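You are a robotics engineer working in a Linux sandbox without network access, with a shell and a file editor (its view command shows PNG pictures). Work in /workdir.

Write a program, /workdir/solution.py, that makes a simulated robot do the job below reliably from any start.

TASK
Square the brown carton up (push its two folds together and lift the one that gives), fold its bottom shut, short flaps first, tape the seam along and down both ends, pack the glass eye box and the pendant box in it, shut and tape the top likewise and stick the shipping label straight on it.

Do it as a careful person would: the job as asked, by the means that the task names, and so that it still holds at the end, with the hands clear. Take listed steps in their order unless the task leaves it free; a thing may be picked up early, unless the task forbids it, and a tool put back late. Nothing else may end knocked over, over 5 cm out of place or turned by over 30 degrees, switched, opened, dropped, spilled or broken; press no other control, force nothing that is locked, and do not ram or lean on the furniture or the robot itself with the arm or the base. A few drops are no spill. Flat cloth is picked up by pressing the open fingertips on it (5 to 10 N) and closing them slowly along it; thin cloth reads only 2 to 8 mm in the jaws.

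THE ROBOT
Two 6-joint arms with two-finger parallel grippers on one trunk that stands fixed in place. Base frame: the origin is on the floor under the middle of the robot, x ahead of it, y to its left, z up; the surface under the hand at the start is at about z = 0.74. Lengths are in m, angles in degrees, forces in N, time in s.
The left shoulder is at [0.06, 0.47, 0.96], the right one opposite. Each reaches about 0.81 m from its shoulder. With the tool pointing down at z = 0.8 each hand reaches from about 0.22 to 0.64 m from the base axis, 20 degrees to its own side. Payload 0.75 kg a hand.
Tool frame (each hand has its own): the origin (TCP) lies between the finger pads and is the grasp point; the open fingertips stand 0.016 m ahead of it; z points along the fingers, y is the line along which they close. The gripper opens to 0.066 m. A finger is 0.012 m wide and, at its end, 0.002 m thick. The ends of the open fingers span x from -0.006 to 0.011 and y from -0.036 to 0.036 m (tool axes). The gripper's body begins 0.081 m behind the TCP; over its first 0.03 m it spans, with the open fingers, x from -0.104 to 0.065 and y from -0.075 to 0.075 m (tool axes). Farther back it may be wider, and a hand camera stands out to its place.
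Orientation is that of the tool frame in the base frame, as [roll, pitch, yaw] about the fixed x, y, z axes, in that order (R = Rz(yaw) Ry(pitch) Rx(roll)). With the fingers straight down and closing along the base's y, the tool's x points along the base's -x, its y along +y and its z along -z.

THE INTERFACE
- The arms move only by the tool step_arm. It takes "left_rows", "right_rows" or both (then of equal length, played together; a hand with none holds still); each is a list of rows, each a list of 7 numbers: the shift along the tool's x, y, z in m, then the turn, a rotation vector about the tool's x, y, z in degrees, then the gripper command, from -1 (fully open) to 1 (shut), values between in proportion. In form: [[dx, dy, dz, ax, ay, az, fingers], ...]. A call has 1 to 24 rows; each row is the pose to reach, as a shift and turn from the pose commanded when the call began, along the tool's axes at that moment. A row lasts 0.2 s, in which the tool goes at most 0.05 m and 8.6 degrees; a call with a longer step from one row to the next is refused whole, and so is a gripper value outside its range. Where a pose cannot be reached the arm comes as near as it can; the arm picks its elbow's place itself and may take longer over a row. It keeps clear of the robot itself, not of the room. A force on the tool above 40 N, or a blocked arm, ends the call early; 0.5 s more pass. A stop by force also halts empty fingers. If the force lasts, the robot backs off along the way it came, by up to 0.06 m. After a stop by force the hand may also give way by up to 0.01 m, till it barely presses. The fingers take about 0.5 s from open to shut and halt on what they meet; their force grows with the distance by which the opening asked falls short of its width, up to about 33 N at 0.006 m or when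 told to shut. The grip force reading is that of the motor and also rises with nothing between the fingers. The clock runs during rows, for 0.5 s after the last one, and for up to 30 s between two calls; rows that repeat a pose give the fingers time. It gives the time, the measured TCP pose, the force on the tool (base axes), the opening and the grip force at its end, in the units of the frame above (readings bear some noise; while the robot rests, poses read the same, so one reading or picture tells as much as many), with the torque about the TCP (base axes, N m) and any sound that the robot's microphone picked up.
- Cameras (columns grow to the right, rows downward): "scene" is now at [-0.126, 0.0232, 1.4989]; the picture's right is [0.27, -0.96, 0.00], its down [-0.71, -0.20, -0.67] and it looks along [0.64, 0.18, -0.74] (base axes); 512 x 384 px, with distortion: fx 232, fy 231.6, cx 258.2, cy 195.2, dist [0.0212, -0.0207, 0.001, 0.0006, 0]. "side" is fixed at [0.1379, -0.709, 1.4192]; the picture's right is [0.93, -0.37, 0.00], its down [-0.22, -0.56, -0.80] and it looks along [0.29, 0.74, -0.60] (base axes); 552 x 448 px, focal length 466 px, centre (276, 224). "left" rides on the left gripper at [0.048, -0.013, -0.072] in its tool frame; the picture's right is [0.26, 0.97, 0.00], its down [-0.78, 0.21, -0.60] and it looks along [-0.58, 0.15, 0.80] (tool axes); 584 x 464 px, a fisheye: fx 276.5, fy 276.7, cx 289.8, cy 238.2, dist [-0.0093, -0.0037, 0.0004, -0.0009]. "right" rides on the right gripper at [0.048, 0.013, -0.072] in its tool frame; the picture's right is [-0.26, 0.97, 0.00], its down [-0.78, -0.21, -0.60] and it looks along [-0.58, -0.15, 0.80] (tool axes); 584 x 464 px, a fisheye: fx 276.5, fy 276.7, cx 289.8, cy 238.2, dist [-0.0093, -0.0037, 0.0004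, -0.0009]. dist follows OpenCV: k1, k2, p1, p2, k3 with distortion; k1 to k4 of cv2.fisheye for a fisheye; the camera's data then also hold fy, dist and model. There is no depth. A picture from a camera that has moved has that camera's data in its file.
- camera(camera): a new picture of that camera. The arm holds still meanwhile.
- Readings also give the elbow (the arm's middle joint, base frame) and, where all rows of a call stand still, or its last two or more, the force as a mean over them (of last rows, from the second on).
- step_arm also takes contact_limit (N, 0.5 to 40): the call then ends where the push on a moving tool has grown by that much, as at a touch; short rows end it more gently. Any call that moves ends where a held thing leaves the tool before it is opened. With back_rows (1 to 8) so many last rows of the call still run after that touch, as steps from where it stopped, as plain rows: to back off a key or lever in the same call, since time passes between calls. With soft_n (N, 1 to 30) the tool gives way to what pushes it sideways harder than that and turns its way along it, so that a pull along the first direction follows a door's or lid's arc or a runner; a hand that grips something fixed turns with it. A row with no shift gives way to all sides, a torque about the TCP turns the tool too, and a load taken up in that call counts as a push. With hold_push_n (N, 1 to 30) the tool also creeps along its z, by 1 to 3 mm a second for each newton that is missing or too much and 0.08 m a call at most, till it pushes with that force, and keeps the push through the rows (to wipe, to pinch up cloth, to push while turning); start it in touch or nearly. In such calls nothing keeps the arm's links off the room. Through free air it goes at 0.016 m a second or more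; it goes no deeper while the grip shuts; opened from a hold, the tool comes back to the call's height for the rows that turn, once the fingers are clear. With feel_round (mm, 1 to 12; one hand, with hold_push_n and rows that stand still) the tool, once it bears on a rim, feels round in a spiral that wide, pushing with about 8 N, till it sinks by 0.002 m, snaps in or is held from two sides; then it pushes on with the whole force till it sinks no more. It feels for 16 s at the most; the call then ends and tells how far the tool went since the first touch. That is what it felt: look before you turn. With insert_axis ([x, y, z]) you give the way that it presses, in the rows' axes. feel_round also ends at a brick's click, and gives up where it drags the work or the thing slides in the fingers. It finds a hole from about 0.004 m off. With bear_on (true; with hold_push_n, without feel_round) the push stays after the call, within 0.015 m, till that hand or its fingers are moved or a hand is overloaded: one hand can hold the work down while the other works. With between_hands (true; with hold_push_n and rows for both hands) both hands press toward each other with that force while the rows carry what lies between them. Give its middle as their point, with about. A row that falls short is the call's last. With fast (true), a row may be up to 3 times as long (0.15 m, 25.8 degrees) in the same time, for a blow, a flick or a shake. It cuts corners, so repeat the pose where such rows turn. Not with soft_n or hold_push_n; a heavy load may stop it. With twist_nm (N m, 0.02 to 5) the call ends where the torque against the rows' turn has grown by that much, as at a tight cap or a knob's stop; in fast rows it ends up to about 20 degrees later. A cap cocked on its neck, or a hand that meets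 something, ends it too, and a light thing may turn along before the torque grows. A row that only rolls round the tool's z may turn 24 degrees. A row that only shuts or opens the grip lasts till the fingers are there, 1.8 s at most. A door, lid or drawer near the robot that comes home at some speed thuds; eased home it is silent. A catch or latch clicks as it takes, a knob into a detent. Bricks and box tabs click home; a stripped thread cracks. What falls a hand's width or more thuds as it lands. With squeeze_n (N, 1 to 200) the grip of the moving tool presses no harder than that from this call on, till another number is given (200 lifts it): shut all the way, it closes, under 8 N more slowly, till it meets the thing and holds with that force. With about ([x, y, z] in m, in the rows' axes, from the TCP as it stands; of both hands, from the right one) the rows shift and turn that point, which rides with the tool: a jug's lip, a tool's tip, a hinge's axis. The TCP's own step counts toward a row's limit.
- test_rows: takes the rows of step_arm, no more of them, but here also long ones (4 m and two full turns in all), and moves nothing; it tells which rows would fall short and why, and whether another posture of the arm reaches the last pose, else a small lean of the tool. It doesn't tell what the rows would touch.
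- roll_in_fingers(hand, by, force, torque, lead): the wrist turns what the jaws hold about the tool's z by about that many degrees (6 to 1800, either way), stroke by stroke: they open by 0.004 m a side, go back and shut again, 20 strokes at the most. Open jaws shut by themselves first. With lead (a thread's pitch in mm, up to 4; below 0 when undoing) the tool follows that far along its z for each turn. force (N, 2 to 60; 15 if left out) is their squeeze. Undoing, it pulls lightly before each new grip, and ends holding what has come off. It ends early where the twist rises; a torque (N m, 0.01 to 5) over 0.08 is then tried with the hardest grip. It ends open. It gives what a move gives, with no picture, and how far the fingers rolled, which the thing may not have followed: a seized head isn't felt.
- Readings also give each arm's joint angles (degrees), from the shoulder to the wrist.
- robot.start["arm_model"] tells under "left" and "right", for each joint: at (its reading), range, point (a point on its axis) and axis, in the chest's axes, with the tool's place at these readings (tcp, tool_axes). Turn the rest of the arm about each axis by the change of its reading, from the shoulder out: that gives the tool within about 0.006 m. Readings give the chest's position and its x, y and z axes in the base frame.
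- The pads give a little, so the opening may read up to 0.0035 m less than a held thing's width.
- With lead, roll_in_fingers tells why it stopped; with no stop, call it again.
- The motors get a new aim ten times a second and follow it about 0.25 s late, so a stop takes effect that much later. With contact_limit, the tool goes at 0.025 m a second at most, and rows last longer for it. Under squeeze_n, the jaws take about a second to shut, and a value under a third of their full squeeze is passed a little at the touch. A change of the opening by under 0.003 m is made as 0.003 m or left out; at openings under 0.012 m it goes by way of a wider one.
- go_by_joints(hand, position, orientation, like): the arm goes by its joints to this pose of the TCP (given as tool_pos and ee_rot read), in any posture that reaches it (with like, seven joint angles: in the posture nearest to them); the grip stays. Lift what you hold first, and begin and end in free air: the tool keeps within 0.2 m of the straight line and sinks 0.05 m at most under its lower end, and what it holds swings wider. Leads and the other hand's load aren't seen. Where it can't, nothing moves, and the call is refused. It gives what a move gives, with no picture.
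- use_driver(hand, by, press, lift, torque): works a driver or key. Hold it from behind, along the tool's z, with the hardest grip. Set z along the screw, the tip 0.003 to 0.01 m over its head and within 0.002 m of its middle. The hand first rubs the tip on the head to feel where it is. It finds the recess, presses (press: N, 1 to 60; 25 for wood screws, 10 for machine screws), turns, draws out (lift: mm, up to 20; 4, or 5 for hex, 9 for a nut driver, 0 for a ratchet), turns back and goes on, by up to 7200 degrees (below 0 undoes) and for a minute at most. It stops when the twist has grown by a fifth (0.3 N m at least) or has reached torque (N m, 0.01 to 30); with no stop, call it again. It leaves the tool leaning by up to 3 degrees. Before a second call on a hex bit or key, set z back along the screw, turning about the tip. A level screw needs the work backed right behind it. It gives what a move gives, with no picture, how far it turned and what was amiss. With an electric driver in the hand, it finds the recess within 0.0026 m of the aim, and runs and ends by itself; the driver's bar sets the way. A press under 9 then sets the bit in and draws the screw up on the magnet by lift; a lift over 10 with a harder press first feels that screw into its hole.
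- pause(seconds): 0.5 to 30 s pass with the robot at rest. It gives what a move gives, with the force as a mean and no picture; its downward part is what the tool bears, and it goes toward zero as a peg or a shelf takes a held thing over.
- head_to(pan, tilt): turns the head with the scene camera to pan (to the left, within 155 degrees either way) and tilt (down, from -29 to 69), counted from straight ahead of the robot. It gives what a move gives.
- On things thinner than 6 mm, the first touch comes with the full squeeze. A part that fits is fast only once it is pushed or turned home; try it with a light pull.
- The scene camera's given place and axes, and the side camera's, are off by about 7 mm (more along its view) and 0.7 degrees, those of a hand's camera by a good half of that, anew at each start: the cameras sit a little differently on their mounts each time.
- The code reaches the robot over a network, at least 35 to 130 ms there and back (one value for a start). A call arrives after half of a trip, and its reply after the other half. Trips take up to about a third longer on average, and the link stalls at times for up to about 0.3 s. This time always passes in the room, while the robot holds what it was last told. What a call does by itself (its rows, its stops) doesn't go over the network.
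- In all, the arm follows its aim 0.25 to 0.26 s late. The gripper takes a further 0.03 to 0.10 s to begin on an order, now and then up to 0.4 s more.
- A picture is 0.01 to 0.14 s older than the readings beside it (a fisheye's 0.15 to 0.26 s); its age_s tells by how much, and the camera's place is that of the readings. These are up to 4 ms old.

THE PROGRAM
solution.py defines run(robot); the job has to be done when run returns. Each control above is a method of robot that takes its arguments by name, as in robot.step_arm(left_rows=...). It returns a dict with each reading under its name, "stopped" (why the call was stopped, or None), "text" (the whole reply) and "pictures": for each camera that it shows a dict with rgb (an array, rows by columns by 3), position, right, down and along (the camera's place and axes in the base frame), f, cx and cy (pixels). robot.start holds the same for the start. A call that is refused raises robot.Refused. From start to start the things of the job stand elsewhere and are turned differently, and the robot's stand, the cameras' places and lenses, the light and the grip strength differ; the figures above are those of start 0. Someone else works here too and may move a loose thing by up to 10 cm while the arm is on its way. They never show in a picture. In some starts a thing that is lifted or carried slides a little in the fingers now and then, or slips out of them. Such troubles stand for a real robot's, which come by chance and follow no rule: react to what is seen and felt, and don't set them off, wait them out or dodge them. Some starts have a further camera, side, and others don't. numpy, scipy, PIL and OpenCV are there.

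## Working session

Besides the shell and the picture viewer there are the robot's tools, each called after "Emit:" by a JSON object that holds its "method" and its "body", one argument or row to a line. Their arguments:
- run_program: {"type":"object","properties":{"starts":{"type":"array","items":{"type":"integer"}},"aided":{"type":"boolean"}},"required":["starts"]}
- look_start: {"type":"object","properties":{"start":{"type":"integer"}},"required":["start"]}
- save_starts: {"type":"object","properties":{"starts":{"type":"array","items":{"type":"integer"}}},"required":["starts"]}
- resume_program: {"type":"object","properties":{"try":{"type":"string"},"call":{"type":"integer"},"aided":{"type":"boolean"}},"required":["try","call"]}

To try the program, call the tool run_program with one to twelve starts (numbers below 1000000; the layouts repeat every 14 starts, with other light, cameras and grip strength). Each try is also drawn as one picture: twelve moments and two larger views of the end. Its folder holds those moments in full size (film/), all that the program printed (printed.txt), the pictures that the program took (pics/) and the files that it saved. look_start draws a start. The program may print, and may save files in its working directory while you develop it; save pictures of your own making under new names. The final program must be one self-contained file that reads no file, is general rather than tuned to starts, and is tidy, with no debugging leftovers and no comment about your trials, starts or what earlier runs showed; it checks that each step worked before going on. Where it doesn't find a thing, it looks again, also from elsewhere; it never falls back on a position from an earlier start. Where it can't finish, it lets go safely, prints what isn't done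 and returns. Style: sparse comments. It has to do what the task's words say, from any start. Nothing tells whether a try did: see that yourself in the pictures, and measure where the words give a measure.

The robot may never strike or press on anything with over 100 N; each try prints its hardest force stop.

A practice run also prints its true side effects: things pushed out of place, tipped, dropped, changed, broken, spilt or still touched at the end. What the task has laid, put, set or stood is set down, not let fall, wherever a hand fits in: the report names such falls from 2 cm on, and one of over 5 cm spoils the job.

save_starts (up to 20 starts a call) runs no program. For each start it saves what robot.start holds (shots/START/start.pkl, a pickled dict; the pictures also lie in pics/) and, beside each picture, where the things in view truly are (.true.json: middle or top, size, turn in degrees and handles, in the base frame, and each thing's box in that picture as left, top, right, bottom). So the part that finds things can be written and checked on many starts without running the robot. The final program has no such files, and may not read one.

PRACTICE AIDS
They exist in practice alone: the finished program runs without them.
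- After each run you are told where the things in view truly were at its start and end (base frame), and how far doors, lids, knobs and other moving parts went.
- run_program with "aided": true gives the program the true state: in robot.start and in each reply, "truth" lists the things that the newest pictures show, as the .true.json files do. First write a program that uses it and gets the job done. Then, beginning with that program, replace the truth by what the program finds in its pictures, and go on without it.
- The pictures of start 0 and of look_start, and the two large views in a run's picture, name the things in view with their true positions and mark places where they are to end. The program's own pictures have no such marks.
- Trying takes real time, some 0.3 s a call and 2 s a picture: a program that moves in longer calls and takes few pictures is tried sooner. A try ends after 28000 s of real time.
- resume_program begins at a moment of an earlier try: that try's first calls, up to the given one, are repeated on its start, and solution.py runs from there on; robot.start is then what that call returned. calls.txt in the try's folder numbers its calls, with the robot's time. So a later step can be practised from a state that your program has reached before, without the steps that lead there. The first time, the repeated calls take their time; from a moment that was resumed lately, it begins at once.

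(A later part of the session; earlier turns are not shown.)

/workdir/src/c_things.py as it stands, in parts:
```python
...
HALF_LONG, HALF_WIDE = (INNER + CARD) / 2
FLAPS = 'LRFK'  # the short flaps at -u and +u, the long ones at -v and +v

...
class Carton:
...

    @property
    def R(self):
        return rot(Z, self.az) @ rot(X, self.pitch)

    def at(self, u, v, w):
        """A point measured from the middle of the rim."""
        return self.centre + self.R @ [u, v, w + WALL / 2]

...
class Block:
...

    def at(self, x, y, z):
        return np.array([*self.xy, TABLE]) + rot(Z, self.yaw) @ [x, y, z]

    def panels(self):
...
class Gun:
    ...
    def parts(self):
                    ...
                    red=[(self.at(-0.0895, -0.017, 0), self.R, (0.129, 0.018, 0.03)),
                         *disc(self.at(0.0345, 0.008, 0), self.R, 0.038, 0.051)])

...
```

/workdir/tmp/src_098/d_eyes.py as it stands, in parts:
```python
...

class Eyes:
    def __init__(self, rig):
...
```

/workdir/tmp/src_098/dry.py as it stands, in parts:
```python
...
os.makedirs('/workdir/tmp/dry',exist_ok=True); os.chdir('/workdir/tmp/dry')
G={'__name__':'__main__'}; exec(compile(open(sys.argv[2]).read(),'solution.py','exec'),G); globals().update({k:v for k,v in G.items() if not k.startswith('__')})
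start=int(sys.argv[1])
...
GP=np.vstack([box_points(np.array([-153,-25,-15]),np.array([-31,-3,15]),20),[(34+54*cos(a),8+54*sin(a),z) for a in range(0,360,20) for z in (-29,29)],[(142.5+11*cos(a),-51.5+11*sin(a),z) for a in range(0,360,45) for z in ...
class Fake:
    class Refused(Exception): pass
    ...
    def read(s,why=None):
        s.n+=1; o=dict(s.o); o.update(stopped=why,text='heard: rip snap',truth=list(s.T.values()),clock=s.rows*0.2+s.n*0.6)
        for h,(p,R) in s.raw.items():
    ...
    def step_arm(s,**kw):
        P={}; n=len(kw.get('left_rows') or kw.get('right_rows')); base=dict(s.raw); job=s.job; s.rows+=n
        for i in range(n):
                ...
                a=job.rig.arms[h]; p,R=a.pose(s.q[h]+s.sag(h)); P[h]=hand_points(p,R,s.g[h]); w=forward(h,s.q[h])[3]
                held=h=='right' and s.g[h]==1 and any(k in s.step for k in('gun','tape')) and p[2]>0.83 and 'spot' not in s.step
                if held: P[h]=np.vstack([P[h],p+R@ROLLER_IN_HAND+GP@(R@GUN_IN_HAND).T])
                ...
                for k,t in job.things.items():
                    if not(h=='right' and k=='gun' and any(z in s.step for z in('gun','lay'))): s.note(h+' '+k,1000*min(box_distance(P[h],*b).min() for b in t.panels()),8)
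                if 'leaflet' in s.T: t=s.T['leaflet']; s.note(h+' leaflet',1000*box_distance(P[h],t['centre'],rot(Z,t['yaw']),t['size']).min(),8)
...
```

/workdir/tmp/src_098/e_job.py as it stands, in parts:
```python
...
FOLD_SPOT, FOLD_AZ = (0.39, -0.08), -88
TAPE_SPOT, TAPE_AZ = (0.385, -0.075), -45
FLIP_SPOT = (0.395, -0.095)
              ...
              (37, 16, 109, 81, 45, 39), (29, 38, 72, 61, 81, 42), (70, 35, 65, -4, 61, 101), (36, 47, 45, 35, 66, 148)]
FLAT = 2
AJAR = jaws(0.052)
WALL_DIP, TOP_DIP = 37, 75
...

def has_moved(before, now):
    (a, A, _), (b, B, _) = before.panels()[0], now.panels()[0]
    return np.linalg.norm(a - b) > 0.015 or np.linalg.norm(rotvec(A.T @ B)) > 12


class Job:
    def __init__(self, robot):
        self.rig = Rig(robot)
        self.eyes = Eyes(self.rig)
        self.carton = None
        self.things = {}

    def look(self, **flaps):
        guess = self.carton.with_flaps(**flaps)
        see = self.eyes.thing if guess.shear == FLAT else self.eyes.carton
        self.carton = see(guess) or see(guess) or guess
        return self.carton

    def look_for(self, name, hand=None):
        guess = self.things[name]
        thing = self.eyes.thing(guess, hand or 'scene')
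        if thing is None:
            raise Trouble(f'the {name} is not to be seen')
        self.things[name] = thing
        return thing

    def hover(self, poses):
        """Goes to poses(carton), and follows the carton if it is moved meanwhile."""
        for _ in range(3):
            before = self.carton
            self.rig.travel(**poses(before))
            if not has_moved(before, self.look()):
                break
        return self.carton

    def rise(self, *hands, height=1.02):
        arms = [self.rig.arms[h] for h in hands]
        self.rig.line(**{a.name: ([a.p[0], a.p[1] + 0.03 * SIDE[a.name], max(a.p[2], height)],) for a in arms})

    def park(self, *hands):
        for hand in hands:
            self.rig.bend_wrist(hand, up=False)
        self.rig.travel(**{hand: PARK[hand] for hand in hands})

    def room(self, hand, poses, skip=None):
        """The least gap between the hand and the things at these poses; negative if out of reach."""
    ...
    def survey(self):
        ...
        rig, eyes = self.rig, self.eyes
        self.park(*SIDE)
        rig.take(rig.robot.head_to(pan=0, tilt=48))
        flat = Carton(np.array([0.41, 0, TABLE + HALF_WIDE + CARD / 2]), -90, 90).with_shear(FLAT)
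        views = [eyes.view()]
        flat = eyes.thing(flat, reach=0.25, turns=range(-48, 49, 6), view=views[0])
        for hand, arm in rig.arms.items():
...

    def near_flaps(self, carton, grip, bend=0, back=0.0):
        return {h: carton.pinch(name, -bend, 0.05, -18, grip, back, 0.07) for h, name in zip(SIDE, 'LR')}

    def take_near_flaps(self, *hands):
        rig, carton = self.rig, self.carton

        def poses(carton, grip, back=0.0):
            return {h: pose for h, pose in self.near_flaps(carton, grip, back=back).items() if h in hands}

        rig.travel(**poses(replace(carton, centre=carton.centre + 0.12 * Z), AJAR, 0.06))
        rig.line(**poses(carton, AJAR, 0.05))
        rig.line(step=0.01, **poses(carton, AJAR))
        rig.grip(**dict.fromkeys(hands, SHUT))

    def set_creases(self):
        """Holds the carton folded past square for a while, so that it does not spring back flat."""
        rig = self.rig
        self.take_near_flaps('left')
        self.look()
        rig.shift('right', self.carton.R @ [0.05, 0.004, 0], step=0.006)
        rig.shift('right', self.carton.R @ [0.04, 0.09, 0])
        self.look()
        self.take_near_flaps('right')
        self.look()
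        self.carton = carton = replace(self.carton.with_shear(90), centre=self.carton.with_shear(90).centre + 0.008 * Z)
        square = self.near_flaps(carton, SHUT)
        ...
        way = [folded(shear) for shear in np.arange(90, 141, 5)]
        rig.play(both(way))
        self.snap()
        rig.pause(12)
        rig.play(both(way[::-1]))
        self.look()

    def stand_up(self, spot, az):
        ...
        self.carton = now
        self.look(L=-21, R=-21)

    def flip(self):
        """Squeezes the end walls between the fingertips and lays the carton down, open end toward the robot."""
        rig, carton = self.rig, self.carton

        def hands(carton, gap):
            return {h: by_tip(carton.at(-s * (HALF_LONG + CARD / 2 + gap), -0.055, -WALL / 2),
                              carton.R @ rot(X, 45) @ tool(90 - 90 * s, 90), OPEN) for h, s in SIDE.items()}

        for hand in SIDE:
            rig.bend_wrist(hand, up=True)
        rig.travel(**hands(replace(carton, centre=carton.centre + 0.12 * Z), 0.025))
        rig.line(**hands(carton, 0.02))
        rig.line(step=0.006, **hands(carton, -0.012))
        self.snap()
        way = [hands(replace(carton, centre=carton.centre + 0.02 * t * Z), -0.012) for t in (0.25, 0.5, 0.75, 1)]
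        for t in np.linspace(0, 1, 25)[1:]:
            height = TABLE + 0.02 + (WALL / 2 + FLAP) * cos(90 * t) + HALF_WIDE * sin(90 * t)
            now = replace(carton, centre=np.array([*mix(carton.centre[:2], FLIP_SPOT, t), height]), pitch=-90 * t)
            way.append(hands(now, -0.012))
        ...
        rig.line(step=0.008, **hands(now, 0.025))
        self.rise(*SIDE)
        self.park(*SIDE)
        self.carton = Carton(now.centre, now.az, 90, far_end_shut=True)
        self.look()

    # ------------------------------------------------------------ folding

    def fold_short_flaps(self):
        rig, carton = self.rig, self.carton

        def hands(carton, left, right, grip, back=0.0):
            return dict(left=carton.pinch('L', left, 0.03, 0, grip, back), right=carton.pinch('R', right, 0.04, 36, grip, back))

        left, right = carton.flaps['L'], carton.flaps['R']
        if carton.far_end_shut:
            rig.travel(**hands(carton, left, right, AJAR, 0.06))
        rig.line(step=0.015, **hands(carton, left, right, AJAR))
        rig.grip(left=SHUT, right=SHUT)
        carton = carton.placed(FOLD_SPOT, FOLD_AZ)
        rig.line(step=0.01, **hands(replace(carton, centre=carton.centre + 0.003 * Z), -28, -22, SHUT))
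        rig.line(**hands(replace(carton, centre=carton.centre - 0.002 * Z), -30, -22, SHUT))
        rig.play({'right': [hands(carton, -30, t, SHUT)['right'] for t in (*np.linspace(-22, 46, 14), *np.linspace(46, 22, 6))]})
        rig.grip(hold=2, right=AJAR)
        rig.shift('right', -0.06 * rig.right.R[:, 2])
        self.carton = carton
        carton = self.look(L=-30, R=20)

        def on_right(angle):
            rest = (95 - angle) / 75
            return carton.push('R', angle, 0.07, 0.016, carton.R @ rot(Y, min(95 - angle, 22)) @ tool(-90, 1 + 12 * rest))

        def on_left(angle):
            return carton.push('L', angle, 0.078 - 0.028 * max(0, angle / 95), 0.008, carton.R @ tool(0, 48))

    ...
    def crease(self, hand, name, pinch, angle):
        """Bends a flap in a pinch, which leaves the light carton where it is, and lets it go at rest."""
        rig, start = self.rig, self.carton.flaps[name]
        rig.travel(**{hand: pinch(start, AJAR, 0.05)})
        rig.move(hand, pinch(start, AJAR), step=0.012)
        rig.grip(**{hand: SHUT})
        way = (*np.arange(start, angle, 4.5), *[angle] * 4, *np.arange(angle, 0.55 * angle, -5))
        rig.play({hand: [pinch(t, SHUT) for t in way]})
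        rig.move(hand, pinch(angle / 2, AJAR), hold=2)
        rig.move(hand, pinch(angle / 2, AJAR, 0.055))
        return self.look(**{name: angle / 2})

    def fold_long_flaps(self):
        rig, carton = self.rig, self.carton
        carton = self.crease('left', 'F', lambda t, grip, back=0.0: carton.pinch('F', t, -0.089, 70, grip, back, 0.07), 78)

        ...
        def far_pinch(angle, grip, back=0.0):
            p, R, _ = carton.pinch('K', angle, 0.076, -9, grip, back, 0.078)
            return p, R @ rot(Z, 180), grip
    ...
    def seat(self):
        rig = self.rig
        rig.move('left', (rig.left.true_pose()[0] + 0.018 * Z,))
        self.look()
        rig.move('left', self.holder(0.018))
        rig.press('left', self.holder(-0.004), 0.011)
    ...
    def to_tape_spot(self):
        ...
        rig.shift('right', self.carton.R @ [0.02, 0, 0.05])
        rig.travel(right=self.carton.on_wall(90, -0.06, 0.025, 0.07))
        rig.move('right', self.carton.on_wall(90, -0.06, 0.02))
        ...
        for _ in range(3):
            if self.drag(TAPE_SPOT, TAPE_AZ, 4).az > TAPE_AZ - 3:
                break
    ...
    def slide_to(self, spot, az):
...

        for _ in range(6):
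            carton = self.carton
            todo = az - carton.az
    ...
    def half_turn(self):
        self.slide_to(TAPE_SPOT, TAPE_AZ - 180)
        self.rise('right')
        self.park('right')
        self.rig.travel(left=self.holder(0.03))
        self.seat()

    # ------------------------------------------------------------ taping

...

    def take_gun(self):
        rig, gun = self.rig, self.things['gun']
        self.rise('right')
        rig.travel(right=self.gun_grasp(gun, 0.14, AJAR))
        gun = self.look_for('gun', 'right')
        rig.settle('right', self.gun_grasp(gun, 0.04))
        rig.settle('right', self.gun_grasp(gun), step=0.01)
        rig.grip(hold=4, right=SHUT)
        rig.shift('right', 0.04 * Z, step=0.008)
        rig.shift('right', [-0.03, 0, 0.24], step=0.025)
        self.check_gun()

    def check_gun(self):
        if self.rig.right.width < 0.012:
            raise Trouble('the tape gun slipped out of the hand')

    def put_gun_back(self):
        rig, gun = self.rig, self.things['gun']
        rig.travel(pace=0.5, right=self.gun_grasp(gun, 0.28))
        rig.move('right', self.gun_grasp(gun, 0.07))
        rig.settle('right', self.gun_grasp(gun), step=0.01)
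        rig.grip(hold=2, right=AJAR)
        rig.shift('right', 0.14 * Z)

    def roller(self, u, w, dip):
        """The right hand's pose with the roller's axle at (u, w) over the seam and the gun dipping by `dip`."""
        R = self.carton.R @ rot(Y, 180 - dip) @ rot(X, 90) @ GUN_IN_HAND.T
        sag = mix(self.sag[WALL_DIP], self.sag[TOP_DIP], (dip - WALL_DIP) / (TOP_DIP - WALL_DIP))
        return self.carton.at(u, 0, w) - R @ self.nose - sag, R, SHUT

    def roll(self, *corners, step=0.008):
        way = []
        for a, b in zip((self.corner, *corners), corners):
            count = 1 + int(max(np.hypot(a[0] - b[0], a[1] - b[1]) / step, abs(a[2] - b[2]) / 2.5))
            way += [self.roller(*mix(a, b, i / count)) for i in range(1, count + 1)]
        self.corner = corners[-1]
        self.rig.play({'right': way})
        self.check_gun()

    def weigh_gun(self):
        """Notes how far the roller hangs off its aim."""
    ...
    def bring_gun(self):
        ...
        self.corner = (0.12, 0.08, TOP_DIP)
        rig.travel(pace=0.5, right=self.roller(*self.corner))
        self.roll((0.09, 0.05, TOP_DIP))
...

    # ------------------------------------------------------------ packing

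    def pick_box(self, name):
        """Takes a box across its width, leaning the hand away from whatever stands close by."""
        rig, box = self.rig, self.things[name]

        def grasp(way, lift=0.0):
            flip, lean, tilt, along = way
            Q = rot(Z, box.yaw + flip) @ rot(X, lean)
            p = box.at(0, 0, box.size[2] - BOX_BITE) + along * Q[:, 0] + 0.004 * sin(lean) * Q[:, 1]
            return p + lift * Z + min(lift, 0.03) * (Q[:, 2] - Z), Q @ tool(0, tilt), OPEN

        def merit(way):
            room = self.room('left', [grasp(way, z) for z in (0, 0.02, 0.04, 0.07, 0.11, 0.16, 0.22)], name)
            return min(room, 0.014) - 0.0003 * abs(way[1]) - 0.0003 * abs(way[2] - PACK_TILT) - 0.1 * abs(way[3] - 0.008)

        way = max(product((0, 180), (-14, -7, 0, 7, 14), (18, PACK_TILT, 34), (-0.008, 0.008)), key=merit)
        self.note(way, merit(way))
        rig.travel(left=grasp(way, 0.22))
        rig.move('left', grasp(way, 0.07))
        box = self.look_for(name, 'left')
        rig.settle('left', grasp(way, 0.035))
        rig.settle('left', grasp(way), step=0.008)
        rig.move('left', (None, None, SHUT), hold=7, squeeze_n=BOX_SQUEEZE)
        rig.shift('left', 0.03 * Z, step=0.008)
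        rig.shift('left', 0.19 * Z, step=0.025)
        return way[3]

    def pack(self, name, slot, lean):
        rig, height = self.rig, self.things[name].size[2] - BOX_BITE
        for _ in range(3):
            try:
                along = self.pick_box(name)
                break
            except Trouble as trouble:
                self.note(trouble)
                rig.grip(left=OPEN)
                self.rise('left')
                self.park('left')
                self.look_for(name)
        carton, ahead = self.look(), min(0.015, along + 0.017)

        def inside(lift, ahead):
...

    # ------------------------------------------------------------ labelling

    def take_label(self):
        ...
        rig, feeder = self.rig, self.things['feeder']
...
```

```bash
cd /workdir/src; python3 - <<'E'
from sub import *
sub('c_things.py',"*disc(self.at(0.0345, 0.008, 0), self.R, 0.038, 0.051)])","*disc(self.at(0.0345, 0.008, -0.025 if self.flipped else 0.025), self.R, 0.038, 0.001)])")
sub('c_things.py','''    def at(self, x, y, z):
        return self.centre + self.R @ [x, y, z]
''','''    @property
    def flipped(self):
        return self.R[2, 2] < -0.5

    def at(self, x, y, z):
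        return self.centre + self.R @ [x, y, z]
''')
s=open('d_eyes.py').read(); i=s.index('class Eyes:')
open('d_eyes.py','w').write(s[:i]+'''def share(outlines):
    """How much of the expected outline the picture has."""
    return sum(len(o.box) for o in outlines) / max(1, sum(o.expected for o in outlines))


def fit_carton(view, rough):
    def model(x):
        carton = rough.moved(x[:2], x[2]).with_flaps(**{name: rough.flaps[name] + by for name, by in zip(FLAPS, x[4:])})
        return carton.with_shear(rough.shear + x[3]) if rough.pitch else replace(carton, shear=90 + x[3])

    return view.fit(model, np.r_[0.006, 0.006, 2, 8 if rough.pitch else 2, [5] * 4], (6, 4, 3, 2))


def fit_rigid(view, rough):
    return view.fit(lambda x: rough.moved(x[:2], x[2]), (0.01, 0.01, 5), (10, 5, 3) if view.arm else (4, 2, 2))


class Eyes:
    def __init__(self, rig):
        self.rig, self.head = rig, np.zeros(6)

    def view(self, camera='scene'):
        arm = self.rig.arms.get(camera)
        view = View(self.rig.robot.camera(camera=camera)['pictures'][camera], arm)
        view.correct(arm.cal if arm else self.head)
        return view

    def find(self, guesses, camera='scene', reach=0.12, turns=range(-30, 31, 6)):
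        """The thing where the camera sees it now, near one of the guesses; or None."""
        view, fits = self.view(camera), []
        for guess in guesses:
            folds = isinstance(guess, Carton) and guess.shear != FLAT
            rough = view.search(guess, reach, turns)[0]
            rough, score = view.search(rough, 0.03, range(-6, 7, 2), 0.004 if folds else 0.003)
            if score > 0.3:
                thing, outlines = (fit_carton if folds else fit_rigid)(view, rough)
                fits.append((share(outlines), score, thing))
        found, score, thing = max(fits, key=lambda fit: fit[0] + fit[1], default=(0, 0, None))
        self.note(view, found, score, thing)
        return thing if found > (0.15 if view.arm else 0.25) else None

    def held_gun(self, guess):
        """Fits the gun as it hangs in the jaws, turning it about the place where they hold it."""
        view, held = self.view(), guess.at(*GUN_GRIP)

        def model(x):
            R = guess.R @ turn(x[:3])
            return Gun(held + guess.R @ x[3:] - R @ GUN_GRIP, R)

        gun, outlines = view.fit(model, (3, 3, 4, 0.008, 0.003, 0.005), (10, 6, 3, 2))
        self.note(view, share(outlines), 1, gun)
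        return gun if share(outlines) > 0.25 else None
''')
sub('c_things.py',"FLAPS = 'LRFK'","FLAT = 2\nFLAPS = 'LRFK'")
sub('e_job.py',"FLAT = 2\n","")
sub('e_job.py',"TAPE_SPOT, TAPE_AZ = (0.385, -0.075), -45","TAPE_SPOT, TAPE_AZ = (0.385, -0.075), -42.5")
sub('e_job.py',"AJAR = jaws","GAZES = (0, 48), (0, 48), (-25, 48), (25, 48), (0, 62)\nAJAR = jaws")

between('e_job.py','class Job:','    def near_flaps','''class Job:
    def __init__(self, robot):
        self.rig = Rig(robot)
        self.eyes = Eyes(self.rig)
        self.carton, self.things = None, {}
        self.ground, self.push = dict.fromkeys(SIDE, 0.0), 22
        self.armed, self.gun_home, self.gun_squeeze = False, None, 18

    def persist(self, action, recover, tries=4):
        """Does something; after trouble it clears up and does it again."""
        for attempt in range(tries):
            try:
                if attempt:
                    recover()
                return action()
            except Trouble as trouble:
                if attempt == tries - 1:
                    raise
                print(f'{trouble}; trying again')

    # ------------------------------------------------------------ looking

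    def find(self, name, guesses, **search):
        for gaze in GAZES:
            self.rig.turn_head(*gaze)
            thing = self.eyes.find(guesses, **search)
            if thing is not None:
                return thing
        raise Trouble(f'the {name} is not to be seen')

    def look(self, **flaps):
        self.carton = self.find('carton', [self.carton.with_flaps(**flaps)])
        return self.carton

    def look_all_over(self, name):
        self.things[name] = self.find(name, self.things[name].tumbled(), reach=0.3, turns=range(-90, 90, 9))
        return self.things[name]

    def hover(self, poses):
        """Goes to poses(carton), and follows the carton if it is moved meanwhile."""
        for _ in range(3):
            before = self.carton
            self.travel(**poses(before))
            if not has_moved(before, self.look()):
                return self.carton
        raise Trouble('the carton does not stay put')

    def close_in(self, name, hand, reach_for):
        """Runs reach_for(thing) and looks with that hand's camera, till the thing is where it was expected."""
        for _ in range(3):
            before = self.things[name]
            plan, now = reach_for(before), self.eyes.find([before], hand)
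            if now is None:
                self.park(hand)
                self.look_all_over(name)
                continue
            self.things[name] = now
            if not has_moved(before, now):
                return plan
        raise Trouble(f'the {name} does not stay put')

    def survey(self):
        """Finds the flat carton, calibrates the arms and the scene camera on it, and finds the other things."""
        rig, eyes = self.rig, self.eyes
        rig.travel(**PARK)
        flat = Carton(np.array([0.41, 0, TABLE + HALF_WIDE + CARD / 2]), -90, 90).with_shear(FLAT)
        self.carton = flat = self.find('carton', [flat], reach=0.25, turns=range(-48, 49, 6))
        views = [eyes.view()]
        for hand, arm in rig.arms.items():
            swing = -SIDE[hand] * heading(flat.centre - shoulder(hand)) - 55
            for q in VIEWPOINTS:
                rig.travel(**{hand: arm.pose(q + swing * np.eye(6)[0])})
                rig.pause(0.5)
                views.append(eyes.view(hand))
            rig.travel(**{hand: PARK[hand]})
            if has_moved(flat, self.look(), 0.006):
                raise Trouble('the carton was moved')
        cals, self.carton = calibrate(views, flat)
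        eyes.head = cals['scene']
        for hand, arm in rig.arms.items():
            arm.recalibrate(cals[hand])
        self.things = {'tape gun': Gun(np.array([0.5, -0.36, GUN_HEIGHT]), np.eye(3)), 'label': Feeder(np.array([0.5, 0.2]), 0, LABEL),
                       **{name: Block(np.array([0.42, 0.2]), 0, *BOXES[name]) for name in BOXES}}
        for name, guess in self.things.items():
            self.things[name] = self.find(name, [guess], reach=0.25, turns=range(-90, 90, 9))

    # ------------------------------------------------------------ keeping clear

    def room(self, hand, poses, skip=None):
        """The gap between the hand, with the gun if it has it, and the things at each of these poses."""
        armed = self.armed and hand == 'right'
        load = surface(hanging_gun(np.zeros(3), np.eye(3))) if armed else np.empty((0, 3))
        points = np.array([np.vstack([hand_points(p, R, grip), p + load @ R.T]) for p, R, grip in poses])
        things = [thing for name, thing in self.things.items() if name not in (skip, self.armed and 'tape gun')]
        panels = [PLATFORM, *(panel for thing in (self.carton, *things) for panel in thing.panels())]
        return np.min([box_distance(points, *panel).min(1) for panel in panels], 0)

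    def detour(self, hand, target):
        """Where a long move has to start and end in order to pass over the things."""
        arm = self.rig.arms[hand]
        ends = arm.complete(), arm.complete(*target)
        wanted = np.minimum(self.room(hand, ends), 0.03) - 0.005
        best = -np.inf, ends
        for lifts in sorted(product((0, 0.06, 0.12, 0.2), repeat=2), key=sum):
            vias = [arm.complete(p + lift * Z, R, grip) for (p, R, grip), lift in zip(ends, lifts)]
            start, end = (arm.joints(p, R) for p, R, _ in vias)
            if min(joint_margin(start), joint_margin(end)) < (4 if any(lifts) else 0):
                continue
            way = [(mix(p, via[0], t), via[1], grip) for (p, _, grip), via in zip(ends, vias) for t in (0.3, 0.6, 1)]
            way += [(*arm.pose(mix(start, end, t)), ends[1][2]) for t in np.linspace(0, 1, 16)]
            needed = [min(0.025, *(gap + 0.2 * np.linalg.norm(p - end[0]) for gap, end in zip(wanted, ends))) for p, _, _ in way]
            best = max(best, ((self.room(hand, way) - needed).min(), vias), key=lambda option: option[0])
            if best[0] >= 0:
                break
        self.note('detour', hand, round(best[0], 3), [round(v[0][2] - e[0][2], 2) for v, e in zip(best[1], ends)])
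        return best[1]

    def travel(self, pace=1.0, **targets):
        rig = self.rig
        vias = {hand: self.detour(hand, target) for hand, target in targets.items()}
        if rising := {h: first for h, (first, _) in vias.items() if first[0][2] > rig.arms[h].p[2]}:
            rig.line(0.032 * pace, **rising)
        rig.travel(pace, **{h: last for h, (_, last) in vias.items()})
        if sinking := {h: target for h, target in targets.items() if target[0][2] < rig.arms[h].p[2]}:
            rig.line(0.032 * pace, **sinking)

    def bend_wrist(self, hand, up):
        arm = self.rig.arms[hand]
        if arm.wrist_up != up:
            self.travel(**{hand: arm.pose(np.array([25, -15, 115, 0, 16 if up else -16, 0.0]))})
            self.rig.cross_wrist(hand)

    def park(self, *hands):
        for hand in hands:
            self.bend_wrist(hand, up=False)
        self.travel(**{hand: PARK[hand] for hand in hands})

    def withdraw(self, *hands):
        """Lets go, backs away and parks."""
        rig = self.rig
        for hand in hands:
            arm = rig.arms[hand]
            rig.move(hand, (None, None, min(arm.grip, AJAR) if arm.width > 0.0008 else None), hold=3, squeeze_n=200)
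        with suppress(Trouble):
            rig.line(0.012, **{hand: (rig.arms[hand].p - 0.05 * rig.arms[hand].R[:, 2] + 0.01 * Z,) for hand in hands})
        self.park(*hands)

    # ------------------------------------------------------------ squaring up and turning over

    def square_up(self):
        """Pushes the folds together, the left one on its lower wall and the right one on its upper, and lifts the right one."""
        rig, start = self.rig, self.carton.shear

        def squared(angle):
            """While it opens, the carton moves to the right so that the left hand can lean out of its way."""
            carton = self.carton.with_shear(90)
            t, (x, y, _) = np.clip((angle - max(start, 25)) / 40, 0, 1), carton.centre
            return carton.moved(t * np.array([np.clip(x, 0.36, 0.42) - x, np.clip(-0.13 - y, -0.11, 0)]), t * (-90 - carton.az))

        def place(hand, u, z, force, angle):
            Q = rot(Z, squared(angle).az)
            p = np.array([*squared(angle).centre[:2], TABLE]) + Q @ [u, -0.008, z + self.ground[hand]]
            return p + rig.arms[hand].give(p, SIDE[hand] * force * Q[:, 0]), Q

        def left(u, z, force=0.0, tilt=12, angle=0):
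            p, Q = place('left', u, z, force, angle)
            return by_tip(p, Q @ tool(0, tilt), SHUT)

        def right(u, z, force=0.0, angle=0):
            """One finger against the edge of the fold and the other just above the upper wall."""
            p, Q = place('right', u, z, force, angle)
            R = Q @ rot(Z, 30) @ rot(X, 17) @ tool(180, 0)
            return p - R @ [-0.0035, 0.033, 0.016], R, OPEN

        def fold(angle):
            return np.array([0.107 + 0.184 * cos(angle) + 0.004 * sin(angle), 0.184 * sin(angle) - 0.0065])

        def opened(angle):
            force = np.interp(angle, (9, 18, 40, 60), (self.push, 15, 6, 3))
            z = np.interp(angle, (12, 20, 45, 76, 90), (-0.002, 0.005, 0.0045, 0.008, 0.016))
            return dict(left=left(-0.1125, z, force, np.interp(angle, (35, 90), (12, 56)), angle), right=right(*fold(angle), force, angle))

        def span():
            return (rig.right.tip() - rig.left.tip()) @ self.carton.R[:, 0]

        if start < 7:
            self.ground = dict.fromkeys(SIDE, 0.0)
            self.hover(lambda _: dict(left=left(-0.121, 0.06, tilt=3), right=right(0.305, 0.06)))
            rig.line(left=left(-0.121, 0.025, tilt=3), right=right(0.305, 0.025))
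            rig.line(step=0.008, left=left(-0.121, 0.008, tilt=3), right=right(0.305, 0.008))
            self.ground = {hand: rig.touch_down(hand) - pose[0][2] for hand, pose in (('left', left(0, 0, tilt=3)), ('right', right(0, 0)))}
            rig.line(step=0.008, left=left(-0.119, 0.001, tilt=6), right=right(0.303, 0.001))
            rig.line(step=0.004, left=left(-0.1125, 0), right=right(0.291, 0))
            rig.line(step=0.004, left=left(-0.1125, -0.002, 9), right=right(0.291, 0, 9))
            flat = span()
            rig.move('right', right(0.29, 0.016, 9), step=0.003)
            rig.line(step=0.003, hold=3, **opened(7))
            rig.play(both([opened(angle) for angle in np.arange(8, 21, 1.5)]))
            self.note('span', round(1000 * (flat - span()), 1))
            if flat - span() < 0.007:
                rig.play(both([opened(angle) for angle in np.arange(18, 1, -2)]))
                rig.line(step=0.006, left=left(-0.119, 0.004), right=right(0.303, 0.004))
                self.push += 3
                raise Trouble('the carton did not open')
        else:
            self.hover(lambda _: dict(left=left(-0.122, 0.06), right=right(*fold(start) + [0.018, 0.06])))
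            rig.line(step=0.012, left=left(-0.122, 0.005), right=right(*fold(start) + [0.018, 0]))
            rig.line(step=0.004, **opened(start))
        rig.play(both([opened(angle) for angle in np.arange(22 if start < 7 else start, 90.1, 1.5)]))
        rig.line(step=0.003, left=left(-0.116, 0.011, 0, 56, 90), right=right(0.111, 0.1667, 0, 90))
        rig.shift('left', [0, 0.013, 0.003], step=0.002)
        rig.shift('left', [0, 0.025, 0.06])
        rig.shift('left', [0, 0.06, 0.08])
        self.carton = squared(90)
        if self.look().shear < 60:
            raise Trouble('the carton fell flat again')

''')
sub('e_job.py','''def has_moved(before, now):
    (a, A, _), (b, B, _) = before.panels()[0], now.panels()[0]
    return np.linalg.norm(a - b) > 0.015 or''','''def has_moved(before, now, by=0.02):
    (a, A, _), (b, B, _) = before.panels()[0], now.panels()[0]
    return np.linalg.norm(a - b) > by or''')

between('e_job.py','    def take_near_flaps','        self.carton = carton = replace(self.carton.with_shear(90)','''    def take_near_flaps(self, *hands):
        rig = self.rig

        def poses(carton, back=0.0):
            return {h: pose for h, pose in self.near_flaps(carton, AJAR, back=back).items() if h in hands}

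        rig.travel(**poses(replace(self.carton, centre=self.carton.centre + 0.12 * Z), 0.06))
        carton = self.hover(lambda carton: poses(carton, 0.05))
        rig.line(step=0.01, **poses(carton))
        rig.pinch(*hands)

    def set_creases(self):
        """Holds the carton folded past square for a while, so that it does not spring back flat."""
        rig = self.rig
        self.take_near_flaps('left')
        rig.shift('right', self.carton.R @ [0.05, 0.004, 0], step=0.006)
        rig.shift('right', self.carton.R @ [0.04, 0.09, 0])
        self.take_near_flaps('right')
        self.look()
''')
sub('e_job.py',"        rig.play(both(way))\n        self.snap()\n        rig.pause(12)\n        rig.play(both(way[::-1]))\n","        rig.play(both(way))\n        rig.pause(12)\n        rig.play(both(way[::-1]))\n        rig.check_hold('flap', 0.0008, 0.012, *SIDE)\n")
sub('e_job.py','''        self.look(L=-21, R=-21)

''','''        self.look(L=-21, R=-21)

    def erect(self):
        """Brings the flat carton to stand square, bottom up."""
        def attempt():
            if self.carton.pitch:
                if self.carton.shear < 62:
                    self.square_up()
                self.set_creases()
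                self.stand_up(FOLD_SPOT, FOLD_AZ)

        def recover():
            self.withdraw(*SIDE)
            lying = Carton(np.array([*self.carton.centre[:2], TABLE + HALF_WIDE + CARD / 2]), -90, 90)
            standing = Carton(np.array([*lying.centre[:2], TABLE + WALL / 2 + FLAP]), -90).with_flaps(L=-15, R=-15)
            self.carton = self.find('carton', [standing, *(lying.with_shear(s) for s in (FLAT, 18, 36, 56, 78))], reach=0.2)

        self.persist(attempt, recover, 5)

''')
sub('e_job.py','''            rig.bend_wrist(hand, up=True)
        rig.travel(**hands(replace(carton, centre=carton.centre + 0.12 * Z), 0.025))
''','''            self.bend_wrist(hand, up=True)
        carton = self.hover(lambda carton: hands(replace(carton, centre=carton.centre + 0.12 * Z), 0.025))
''')
sub('e_job.py',"        rig.line(step=0.006, **hands(carton, -0.012))\n        self.snap()\n","        rig.line(step=0.006, **hands(carton, -0.012))\n")
sub('e_job.py',"        rig.play(both(way))\n        self.snap()\n        now.centre[2] = TABLE + HALF_WIDE\n","        rig.play(both(way))\n        now.centre[2] = TABLE + HALF_WIDE\n")
sub('e_job.py','''        self.rise(*SIDE)
        self.park(*SIDE)
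        self.carton = Carton(now.centre, now.az, 90, far_end_shut=True)
        self.look()
''','''        self.carton = Carton(now.centre, now.az, 90, far_end_shut=True)
        rig.line(**{h: (arm.p + [0, 0.03 * SIDE[h], 0.17],) for h, arm in rig.arms.items()})
        self.park(*SIDE)
        self.look()

    def turn_over(self):
        """Stands the carton on its taped bottom."""
        rig = self.rig

        def attempt():
            if not self.carton.far_end_shut:
                self.slide_to(TAPE_SPOT, -90)
                self.park(*SIDE)
                self.flip()
            if self.carton.pitch:
                self.take_near_flaps(*SIDE)
                self.stand_up(PACK_SPOT, -90)
                rig.line(**{h: (arm.p - 0.06 * arm.R[:, 2] + [-0.02, 0.01 * SIDE[h], 0],) for h, arm in rig.arms.items()})
                self.park(*SIDE)

        def recover():
            self.withdraw(*SIDE)
            xy = self.carton.centre[:2]
            upside_down = Carton(np.array([*xy, TABLE + WALL / 2 + FLAP]), -90, flaps=dict.fromkeys(FLAPS, 90.0))
            self.carton = self.find('carton', [
                *(upside_down.moved((0, 0), by) for by in (0, 60, 120)),
                Carton(np.array([*xy, TABLE + HALF_WIDE + CARD / 2]), -90, 90, far_end_shut=True),
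                Carton(np.array([*xy, TABLE + WALL / 2 + CARD / 2]), -90, far_end_shut=True).with_flaps(L=-15, R=-15)], reach=0.2)

        self.persist(attempt, recover)
''')

# ---- folding
between('e_job.py',"        left, right = carton.flaps['L'], carton.flaps['R']","        carton = carton.placed(FOLD_SPOT, FOLD_AZ)",'''        def take():
            if np.linalg.norm(rig.left.p - self.carton.centre) > 0.25:
                self.hover(lambda carton: hands(carton, carton.flaps['L'], carton.flaps['R'], AJAR, 0.06))
            rig.line(step=0.015, **hands(self.carton, self.carton.flaps['L'], self.carton.flaps['R'], AJAR))
            rig.pinch(*SIDE)

        self.persist(take, lambda: (self.withdraw(*SIDE), self.look()))
''')
sub('e_job.py',"        carton = carton.placed(FOLD_SPOT, FOLD_AZ)\n","        carton = self.carton.placed(FOLD_SPOT, FOLD_AZ)\n")
sub('e_job.py',"    def fold_short_flaps(self):\n        rig, carton = self.rig, self.carton\n","    def fold_short_flaps(self):\n        rig = self.rig\n")
between('e_job.py',"        rig, start = self.rig, self.carton.flaps[name]","        way = (*np.arange(start, angle",'''        rig, start = self.rig, self.carton.flaps[name]

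        def take():
            rig.travel(**{hand: pinch(start, AJAR, 0.05)})
            rig.move(hand, pinch(start, AJAR), step=0.012)
            rig.pinch(hand)

        self.persist(take, lambda: (rig.grip(**{hand: AJAR}), rig.move(hand, pinch(start, AJAR, 0.05)), self.look()))
''')
sub('e_job.py',"lambda t, grip, back=0.0: carton.pinch('F'","lambda t, grip, back=0.0: self.carton.pinch('F'")
sub('e_job.py',"p, R, _ = carton.pinch('K'","p, R, _ = self.carton.pinch('K'")
sub('e_job.py',"    def fold_long_flaps(self):\n        rig, carton = self.rig, self.carton\n","    def fold_long_flaps(self):\n        rig = self.rig\n")

# ---- turning
sub('e_job.py','''        rig.move('left', (rig.left.true_pose()[0] + 0.018 * Z,))
        self.look()
''','''        if np.linalg.norm(rig.left.p - self.holder(0)[0]) > 0.08:
            self.hover(lambda _: dict(left=self.holder(0.03)))
        else:
            rig.move('left', (rig.left.true_pose()[0] + 0.018 * Z,))
            self.look()
''')
sub('e_job.py',".az > TAPE_AZ - 3:",".az > TAPE_AZ - 2.5:")
sub('e_job.py',"        rig.travel(right=self.carton.on_wall(90, -0.06, 0.025, 0.07))","        self.travel(right=self.carton.on_wall(90, -0.06, 0.025, 0.07))")
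between('e_job.py',"        for _ in range(6):\n            carton = self.carton","    # ------------------------------------------------------------ taping",'''        def plan(carton):
            """Which corners to take, and how far to turn them."""
            todo = az - carton.az
            facing = wrap(carton.az + 45, 90, -79 - 4 * np.sign(todo))
            return facing - carton.az, np.clip(facing + todo, -128, -30) - facing

        def stroke():
            toward, angle = plan(self.carton)
            self.travel(**hands(replace(self.carton, az=-135), 45, 0.04, 0.07))
            carton = self.hover(lambda carton: hands(carton, toward, 0.025, 0.06))
            rig.line(**hands(carton, toward, 0.02))
            rig.line(step=0.008, **hands(carton, toward, 0, squeeze=5))
            way = [carton, *carton.way_to(spot, carton.az + (angle if abs(az - carton.az - angle) > 6 else az - carton.az))]
            rig.play(both([hands(now, toward, 0, squeeze=5) for now in way + way[-1:]]))
            rig.line(step=0.012, **hands(way[-1], toward, 0.02))
            rig.line(**hands(way[-1], toward, 0.025, 0.06))
            self.carton = way[-1]
            self.look()

        def recover():
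            self.withdraw(*SIDE)
            self.carton = self.find('carton', [self.carton.moved((0, 0), by) for by in (0, -60, 60)], reach=0.2)

        for _ in range(7):
            if abs(az - self.carton.az) < 2.5 and np.linalg.norm(self.carton.centre[:2] - spot) < 0.012:
                break
            self.persist(stroke, recover)
        else:
            raise Trouble('the carton does not turn')
        self.carton.az = wrap(self.carton.az, 180, -70)

    def half_turn(self):
        self.slide_to(TAPE_SPOT, TAPE_AZ - 180)
        self.park('right')
        self.seat()

''')

# ---- taping
between('e_job.py',"    def take_gun(self):","    def roller(self",'''    def take_gun(self):
        """Grips lightly at first, so that the gun swings in the jaws till it rests on the hand."""
        rig = self.rig
        self.close_in('tape gun', 'right', lambda gun: self.travel(right=self.gun_grasp(gun, 0.14, AJAR)))
        gun = self.things['tape gun']
        rig.settle('right', self.gun_grasp(gun, 0.04))
        rig.settle('right', self.gun_grasp(gun), step=0.01)
        rig.move('right', (None, None, SHUT), hold=7, squeeze_n=self.gun_squeeze)
        self.check_gun()
        self.armed, self.gun_home = True, self.gun_home or gun
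        rig.shift('right', 0.04 * Z, step=0.008)
        rig.shift('right', [-0.015, 0, 0.12], step=0.02)
        rig.shift('right', [-0.015, 0, 0.12], step=0.025, squeeze_n=200)
        self.check_gun()

    def check_gun(self):
        self.rig.check_hold('tape gun', 0.012, 0.035, 'right')

    def put_gun_back(self):
        rig, gun = self.rig, self.gun_home
        self.travel(pace=0.5, right=self.gun_grasp(gun, 0.28))
        rig.move('right', self.gun_grasp(gun, 0.07))
        self.check_gun()
        rig.settle('right', self.gun_grasp(gun), step=0.01)
        self.check_gun()
        rig.grip(hold=2, right=AJAR)
        self.armed, self.gun_home, self.things['tape gun'] = False, None, gun
        rig.shift('right', 0.14 * Z)

    def disarm(self):
        """Puts the gun back if the hand still has it, or else finds where it lies."""
        rig = self.rig
        if self.armed and rig.right.width > 0.012:
            rig.shift('right', [0, -0.03, 0.08], step=0.012, squeeze_n=200)
            self.put_gun_back()
        else:
            self.armed = False
            self.withdraw('right')
            self.look_all_over('tape gun')

''')
sub('e_job.py','''        self.rig.play({'right': way})
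        self.check_gun()
''','''        self.rig.play({'right': way})
        self.check_gun()
        return self.rig.heard
''')
between('e_job.py',"        rig.travel(pace=0.5, right=self.roller(*self.corner))","    # ------------------------------------------------------------ packing",'''        self.travel(pace=0.5, right=self.roller(*self.corner))
        self.roll((0.09, 0.05, TOP_DIP))
        if has_moved(self.carton, self.look()):
            raise Trouble('the carton was moved')
        p, R = rig.right.true_pose()
        gun = self.eyes.held_gun(hanging_gun(p, R))
        if gun is None:
            self.gun_squeeze *= 0.8
            raise Trouble('the tape gun hangs askew')
        self.nose = R.T @ (gun.at(*GUN_ROLLER) - p)
        self.weigh_gun()
        self.roll((ON_WALL + 0.035, 0.04, 50), (ON_WALL + 0.025, -0.03, WALL_DIP), step=0.014)

    def lay_tape(self, start=-0.030):
        """Rolls a strip up the right end wall and along the seam to past its middle; the tape rips as it is laid."""
        rig, pressed = self.rig, ON_WALL - 0.026
        for w in np.arange(start, start + 0.014, 0.004):
            self.roll((ON_WALL + 0.012, w - 0.008, WALL_DIP), (ON_WALL + 0.005, w, WALL_DIP), step=0.012)
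            self.weigh_gun()
            if 'rip' in self.roll((pressed, w, WALL_DIP), step=0.012):
                break
        else:
            raise Trouble('the tape did not take on the end wall')
        self.peek('press')
        heard = self.roll((pressed, 0.004, WALL_DIP), (pressed, ON_TOP + 0.008, 45), (pressed, ON_TOP - 0.011, 55), step=0.005)
        heard += self.roll((pressed - 0.015, ON_TOP - 0.013, TOP_DIP), (0.025, ON_TOP - 0.013, TOP_DIP))
        self.peek('top')
        rig.shift('left', self.carton.R @ [-0.01, 0, 0.03])
        rig.shift('left', self.carton.R @ [-0.12, 0, 0.06])
        heard += self.roll((-0.03, ON_TOP - 0.013, TOP_DIP))
        cut = self.roll((-0.03, ON_TOP + 0.01, TOP_DIP), (0.01, 0.05, TOP_DIP), (0.10, 0.06, TOP_DIP), step=0.012)
        if 'snap' in heard or 'snap' not in cut:
            raise Trouble('the tape did not tear off where it should')
        self.roll((0.14, 0.10, 68), step=0.014)

    def tape_half(self):
        def recover():
            self.disarm()
            self.look()
            if has_moved(self.carton, self.carton.placed(TAPE_SPOT, TAPE_AZ)) or abs(self.carton.az - TAPE_AZ) > 4:
                self.seat()
                self.to_tape_spot()
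            self.seat()

        self.persist(lambda: (self.take_gun(), self.bring_gun(), self.lay_tape()), recover, 6)
        self.persist(self.put_gun_back, lambda: (self.disarm(), self.take_gun()), 5)

''')

# ---- packing
between('e_job.py',"    def pick_box(self, name):","    # ------------------------------------------------------------ labelling",'''    def pick_box(self, name):
        """Takes a box across its width, leaning the hand away from whatever stands close by."""
        rig = self.rig

        def grasp(way, lift=0.0):
            box, (flip, lean, tilt, along) = self.things[name], way
            Q = rot(Z, box.yaw + flip) @ rot(X, lean)
            p = box.at(0, 0, box.size[2] - BOX_BITE) + along * Q[:, 0] + 0.004 * sin(lean) * Q[:, 1]
            return p + lift * Z + min(lift, 0.03) * (Q[:, 2] - Z), Q @ tool(0, tilt), OPEN

        def merit(way):
            poses = [grasp(way, z) for z in (0, 0.02, 0.04, 0.07, 0.11, 0.16, 0.22)]
            if min(joint_margin(rig.left.joints(*rig.left.complete(*pose)[:2])) for pose in poses) < 5:
                return -1
            room = min(self.room('left', poses, name).min(), 0.014)
            return room - 0.0003 * abs(way[1]) - 0.0003 * abs(way[2] - PACK_TILT) - 0.1 * abs(way[3] - 0.008)

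        def reach_for(_):
            way = max(product((0, 180), (-14, -7, 0, 7, 14), (18, PACK_TILT, 34), (-0.008, 0.008)), key=merit)
            self.note(way, merit(way))
            self.travel(left=grasp(way, 0.22))
            rig.move('left', grasp(way, 0.07))
            return way

        way = self.close_in(name, 'left', reach_for)
        rig.settle('left', grasp(way, 0.035))
        rig.settle('left', grasp(way), step=0.008)
        rig.move('left', (None, None, SHUT), hold=7, squeeze_n=BOX_SQUEEZE)
        self.check_box(name)
        rig.shift('left', 0.03 * Z, step=0.008)
        rig.shift('left', 0.19 * Z, step=0.025)
        self.check_box(name)
        return way[3]

    def check_box(self, name):
        width = self.things[name].size[1]
        self.rig.check_hold(name, width - 0.01, width + 0.006, 'left')

    def put_box_in(self, name, slot, lean):
        rig, along = self.rig, self.pick_box(name)
        height, ahead = self.things[name].size[2] - BOX_BITE, min(0.015, along + 0.017)

        def inside(lift, ahead):
            R = self.carton.R @ rot(Y, -lean) @ tool(90, PACK_TILT)
            return self.carton.at(slot, ahead, height + lift - WALL + 0.027 * sin(lean)), R

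        carton = self.look()
        rig.travel(left=(carton.at(-0.04, along, 0.17), carton.R @ tool(90, PACK_TILT)))
        self.hover(lambda _: dict(left=inside(0.2, along)))
        rig.settle('left', inside(0.2, along))
        self.check_box(name)
        rig.move('left', inside(0.15, along), step=0.012)
        rig.move('left', inside(0.13, ahead), step=0.012)
        rig.move('left', inside(0.02, ahead), step=0.012)
        rig.move('left', inside(0.002, ahead), step=0.005)
        rig.grip(left=OPEN)
        del self.things[name]
        rig.move('left', inside(0.14, ahead), step=0.015)
        rig.move('left', (self.carton.at(-0.06, 0, 0.16), self.carton.R @ tool(90, PACK_TILT)), squeeze_n=200)
        self.snap()

    def pack(self, name, slot, lean):
        def recover():
            self.withdraw('left')
            self.look()
            self.look_all_over(name)

        self.persist(lambda: self.put_box_in(name, slot, lean), recover, 5)

''')
sub('e_job.py','''        rig, feeder = self.rig, self.things['feeder']
''','''        rig = self.rig
''')
sub('e_job.py','''        self.rise('right')
        self.park(*SIDE)
        feeder = self.look_for('feeder')
        rig.bend_wrist('left', up=True)
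        rig.travel(left=pinch(0.04, 0.12))
''','''        self.park(*SIDE)
        feeder = self.things['label'] = self.find('label', [self.things['label']])
        self.bend_wrist('left', up=True)
        self.travel(left=pinch(0.04, 0.12))
''')
sub('e_job.py',"        self.rise('right')\n        self.park('right')\n        self.look()\n","        rig.shift('right', 0.1 * Z)\n        self.park('right')\n        self.snap()\n")
s=open('e_job.py').read(); i=s.index('    def steps(self):')
open('e_job.py','w').write(s[:i]+'''    def steps(self):
        def shut_and_tape(end):
            return [(f'folding the {end} shut', self.fold_short_flaps),
                    (f'folding the {end} shut', self.fold_long_flaps),
                    *((f'taping the {end}', step) for step in (self.to_tape_spot, self.tape_half, self.half_turn, self.tape_half))]

        return [('squaring the carton up', lambda: self.persist(self.survey, lambda: None)),
                ('squaring the carton up', self.erect),
                *shut_and_tape('bottom'),
                ('packing the boxes', self.turn_over),
                ('packing the boxes', lambda: self.pack('glass eye box', 0.04, 16)),
                ('packing the boxes', lambda: self.pack('pendant box', -0.03, 0)),
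                *shut_and_tape('top'),
                ('sticking the label on', self.take_label),
                ('sticking the label on', self.stick_label)]
''')

# ---- harness
between('z_dev.py','    def thing(s, guess','_calibrate = calibrate','''    def find(s, guesses, camera='scene', **k):
        r = s.rig.robot; guess = guesses[0]
        if not r.dry:
            pickle.dump(([(type(g).__name__, vars(g)) for g in guesses], k), open(f'guess{r.n + 1:03d}.pkl', 'wb'))
            return RealEyes.find(s, guesses, camera, **k)
        s.view(camera)
        if isinstance(guess, Carton) and guess.shear == FLAT: c = r.T['brown carton']; return Carton(np.array([*c['centre'][:2], TABLE + CARD / 2 + HALF_WIDE]), c['yaw'], 90, 90).with_shear(2)
        return guess if isinstance(guess, Carton) else true_like(r.T, guess)
    def held_gun(s, guess):
        if s.rig.robot.dry: s.view(); return guess
        s.prior = guess; return RealEyes.held_gun(s, guess)
    def note(s, view, found, score, thing):
        r = s.rig.robot; T = r.T
        line = f"  SEE {r.n} {'' if found > (0.15 if view.arm else 0.25) else 'REJECTED '}{view.name[0]} q{score:.2f}/{found:.2f} "
        if thing is None: return log(line)
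        line += show(thing) if isinstance(thing, Carton) else f"{getattr(thing, 'colour', None) or type(thing).__name__}{' FLIPPED' if getattr(thing, 'flipped', 0) else ''} ({I(1000 * thing.at(0, 0, 0))}) y{thing.yaw:.0f}"
        try:
            t = true_like(T, thing)
            if isinstance(thing, Carton):
                line += f" |{' ' if t.fresh else ' STALE '}e{I(1000 * (thing.centre - t.centre))} a{thing.az - t.az:.1f} TRUE sh{t.shear:.0f} " + ' '.join(f'{k}{v:.0f}' for k, v in t.flaps.items()) + f" t{T['brown carton']['tilt']}"
            elif score == 1:
                c = true_carton(T, r.job.carton); true = true_roller(T, c)[0]; loc = lambda x: c.R.T @ (x - c.at(0, 0, 0)) * 1000; g = s.prior
                line += f" | true {I(true)} e{I(loc(thing.at(*GUN_ROLLER)) - true)} vs prior {I(1000 * g.R.T @ (thing.at(*GUN_ROLLER) - g.at(*GUN_ROLLER)))} rot {I(rotvec(g.R.T @ thing.R))}"
            else: line += f" | e{I(1000 * (thing.at(0, 0, 0) - t.at(0, 0, 0))[:2])} a{thing.yaw - t.yaw:.1f}"
        except Exception: pass
        log(line)
''')
between('z_dev.py','def _snap(job):','Job.snap = _snap','''def _snap(job):
    r = job.rig.robot
    if not r.T or r.dry or not CFG.get('peek', 1): return
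    job.eyes.view(); T = r.T; t = true_carton(T, job.carton)
    log('  PEEK', r.n, show(t), ''.join(f" {n[0]}({I(t.R.T @ (T[n]['centre'] - t.at(0, 0, -WALL)) * 1000)})y{wrap(T[n]['yaw'] - t.az, 180):.0f}t{T[n]['tilt']}" for n in (*BOXES, 'shipping label') if n in T))
''')
sub('z_dev.py',"_touch = Rig.touch_down","print = lambda *a: log('RETRY', *(str(x)[:170] for x in a), *[f'{f.name}:{f.lineno}' for f in traceback.extract_tb(__import__('sys').exc_info()[2])][2:-1])\n_hold = Rig.check_hold\nRig.check_hold = lambda s, *a: None if s.robot.dry else _hold(s, *a)\n_touch = Rig.touch_down")
sub('z_dev.py',"if r.dry: print('ERROR', robot.step, repr(e)[:200], *where)","if r.dry: __import__('builtins').print('ERROR', robot.step, repr(e)[:200], *where)")
sub('z_dev.py',"more={k: v for k, v in vars(job).items() if k not in ('rig', 'eyes', 'carton', 'things')}","more={k: v for k, v in vars(job).items() if k not in ('rig', 'eyes', 'carton', 'things', 'gun_home')}")
sub('dry.py',"globals().update({k:v for k,v in G.items() if not k.startswith('__')})","globals().update({k:v for k,v in G.items() if not k.startswith('__') and k!='print'})")
sub('dry.py',"text='heard: rip snap'","text='heard: rip'+(' snap' if getattr(getattr(s,'job',0),'corner',(0,0))[1]==0.06 else '')")
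sub('dry.py',"P={}; n=len(","""names=[f.name for f in traceback.extract_stack()]; known=[x for x in names if x in NAMES]; s.step=s.step.split(':')[0]+':'+(known[-1] if known else '')
        P={}; n=len(""")
sub('dry.py',"class Fake:","NAMES='survey square_up set_creases take_near_flaps stand_up flip turn_over fold_short_flaps fold_long_flaps to_tape_spot slide_to half_turn take_gun bring_gun lay_tape put_gun_back pick_box put_box_in take_label stick_label'.split()\nclass Fake:")
sub('dry.py',"held=h=='right' and s.g[h]==1 and any(k in s.step for k in('gun','tape')) and p[2]>0.83 and 'spot' not in s.step","held=h=='right' and job.armed and p[2]>0.83")
sub('dry.py',"k=='gun' and","k=='tape gun' and")
E
cd ..; sed -i 's/; s\/:\[a-z_<>\]+:\/\/'"'"'/'"'"'/' dr; cat dr; cd src; time python3 mk.py out=/workdir/tmp/dry_solution.py dry=10 cc=1 | cut -c1-200; grep -E "RETRY|ERROR" /workdir/tmp/dry/log.txt | cut -c1-250;  grep -E "STEP|detour" /workdir/tmp/dry/log.txt | grep -v "\[0.0, 0.0\]" | sed 's/np.float64//g; s/NOTE detour//' | grep -v "(0.0), (0.0)" | tr '\n' ' ' | tr -s ' ' | cut -c1-2500
```

```text
#!/bin/bash
# dr regex args : dry run on all layouts, compact
re=$1; shift; cd /workdir/src; python3 mk.py out=/workdir/tmp/dry_solution.py "$@"
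seq 0 13 | xargs -P2 -I{} sh -c 'python3 dry.py {} /workdir/tmp/dry_solution.py > /workdir/tmp/dry_{}.txt 2>&1'
for s in $(seq 0 13); do echo -n "[$s] "; grep -E "^ +($re):|ERROR|Error" /workdir/tmp/dry_$s.txt | sed -E 's/[LR] table=-?[0-9]+@[0-9]+,?//g' | grep '=\|ERR\|Err' | tr -d '\n' | tr -s ' ' | cut -c1-${W:-200}; echo; done | grep -v '^$'Traceback (most recent call last):
  File "solution.py", line 1819, in run
  File "solution.py", line 1698, in log
TypeError: <lambda>() got an unexpected keyword argument 'file'

During handling of the above exception, another exception occurred:

Traceback (most recent call last):
  File "/workdir/src/dry.py", line 61, in <module>
    f=Fake(); G['run'](f); out={}
              ~~~~~~~~^^^
  File "solution.py", line 1827, in run
  File "solution.py", line 1698, in log
TypeError: <lambda>() got an unexpected keyword argument 'file'

real	0m1.076s
user	0m0.808s
sys	0m0.160s
```

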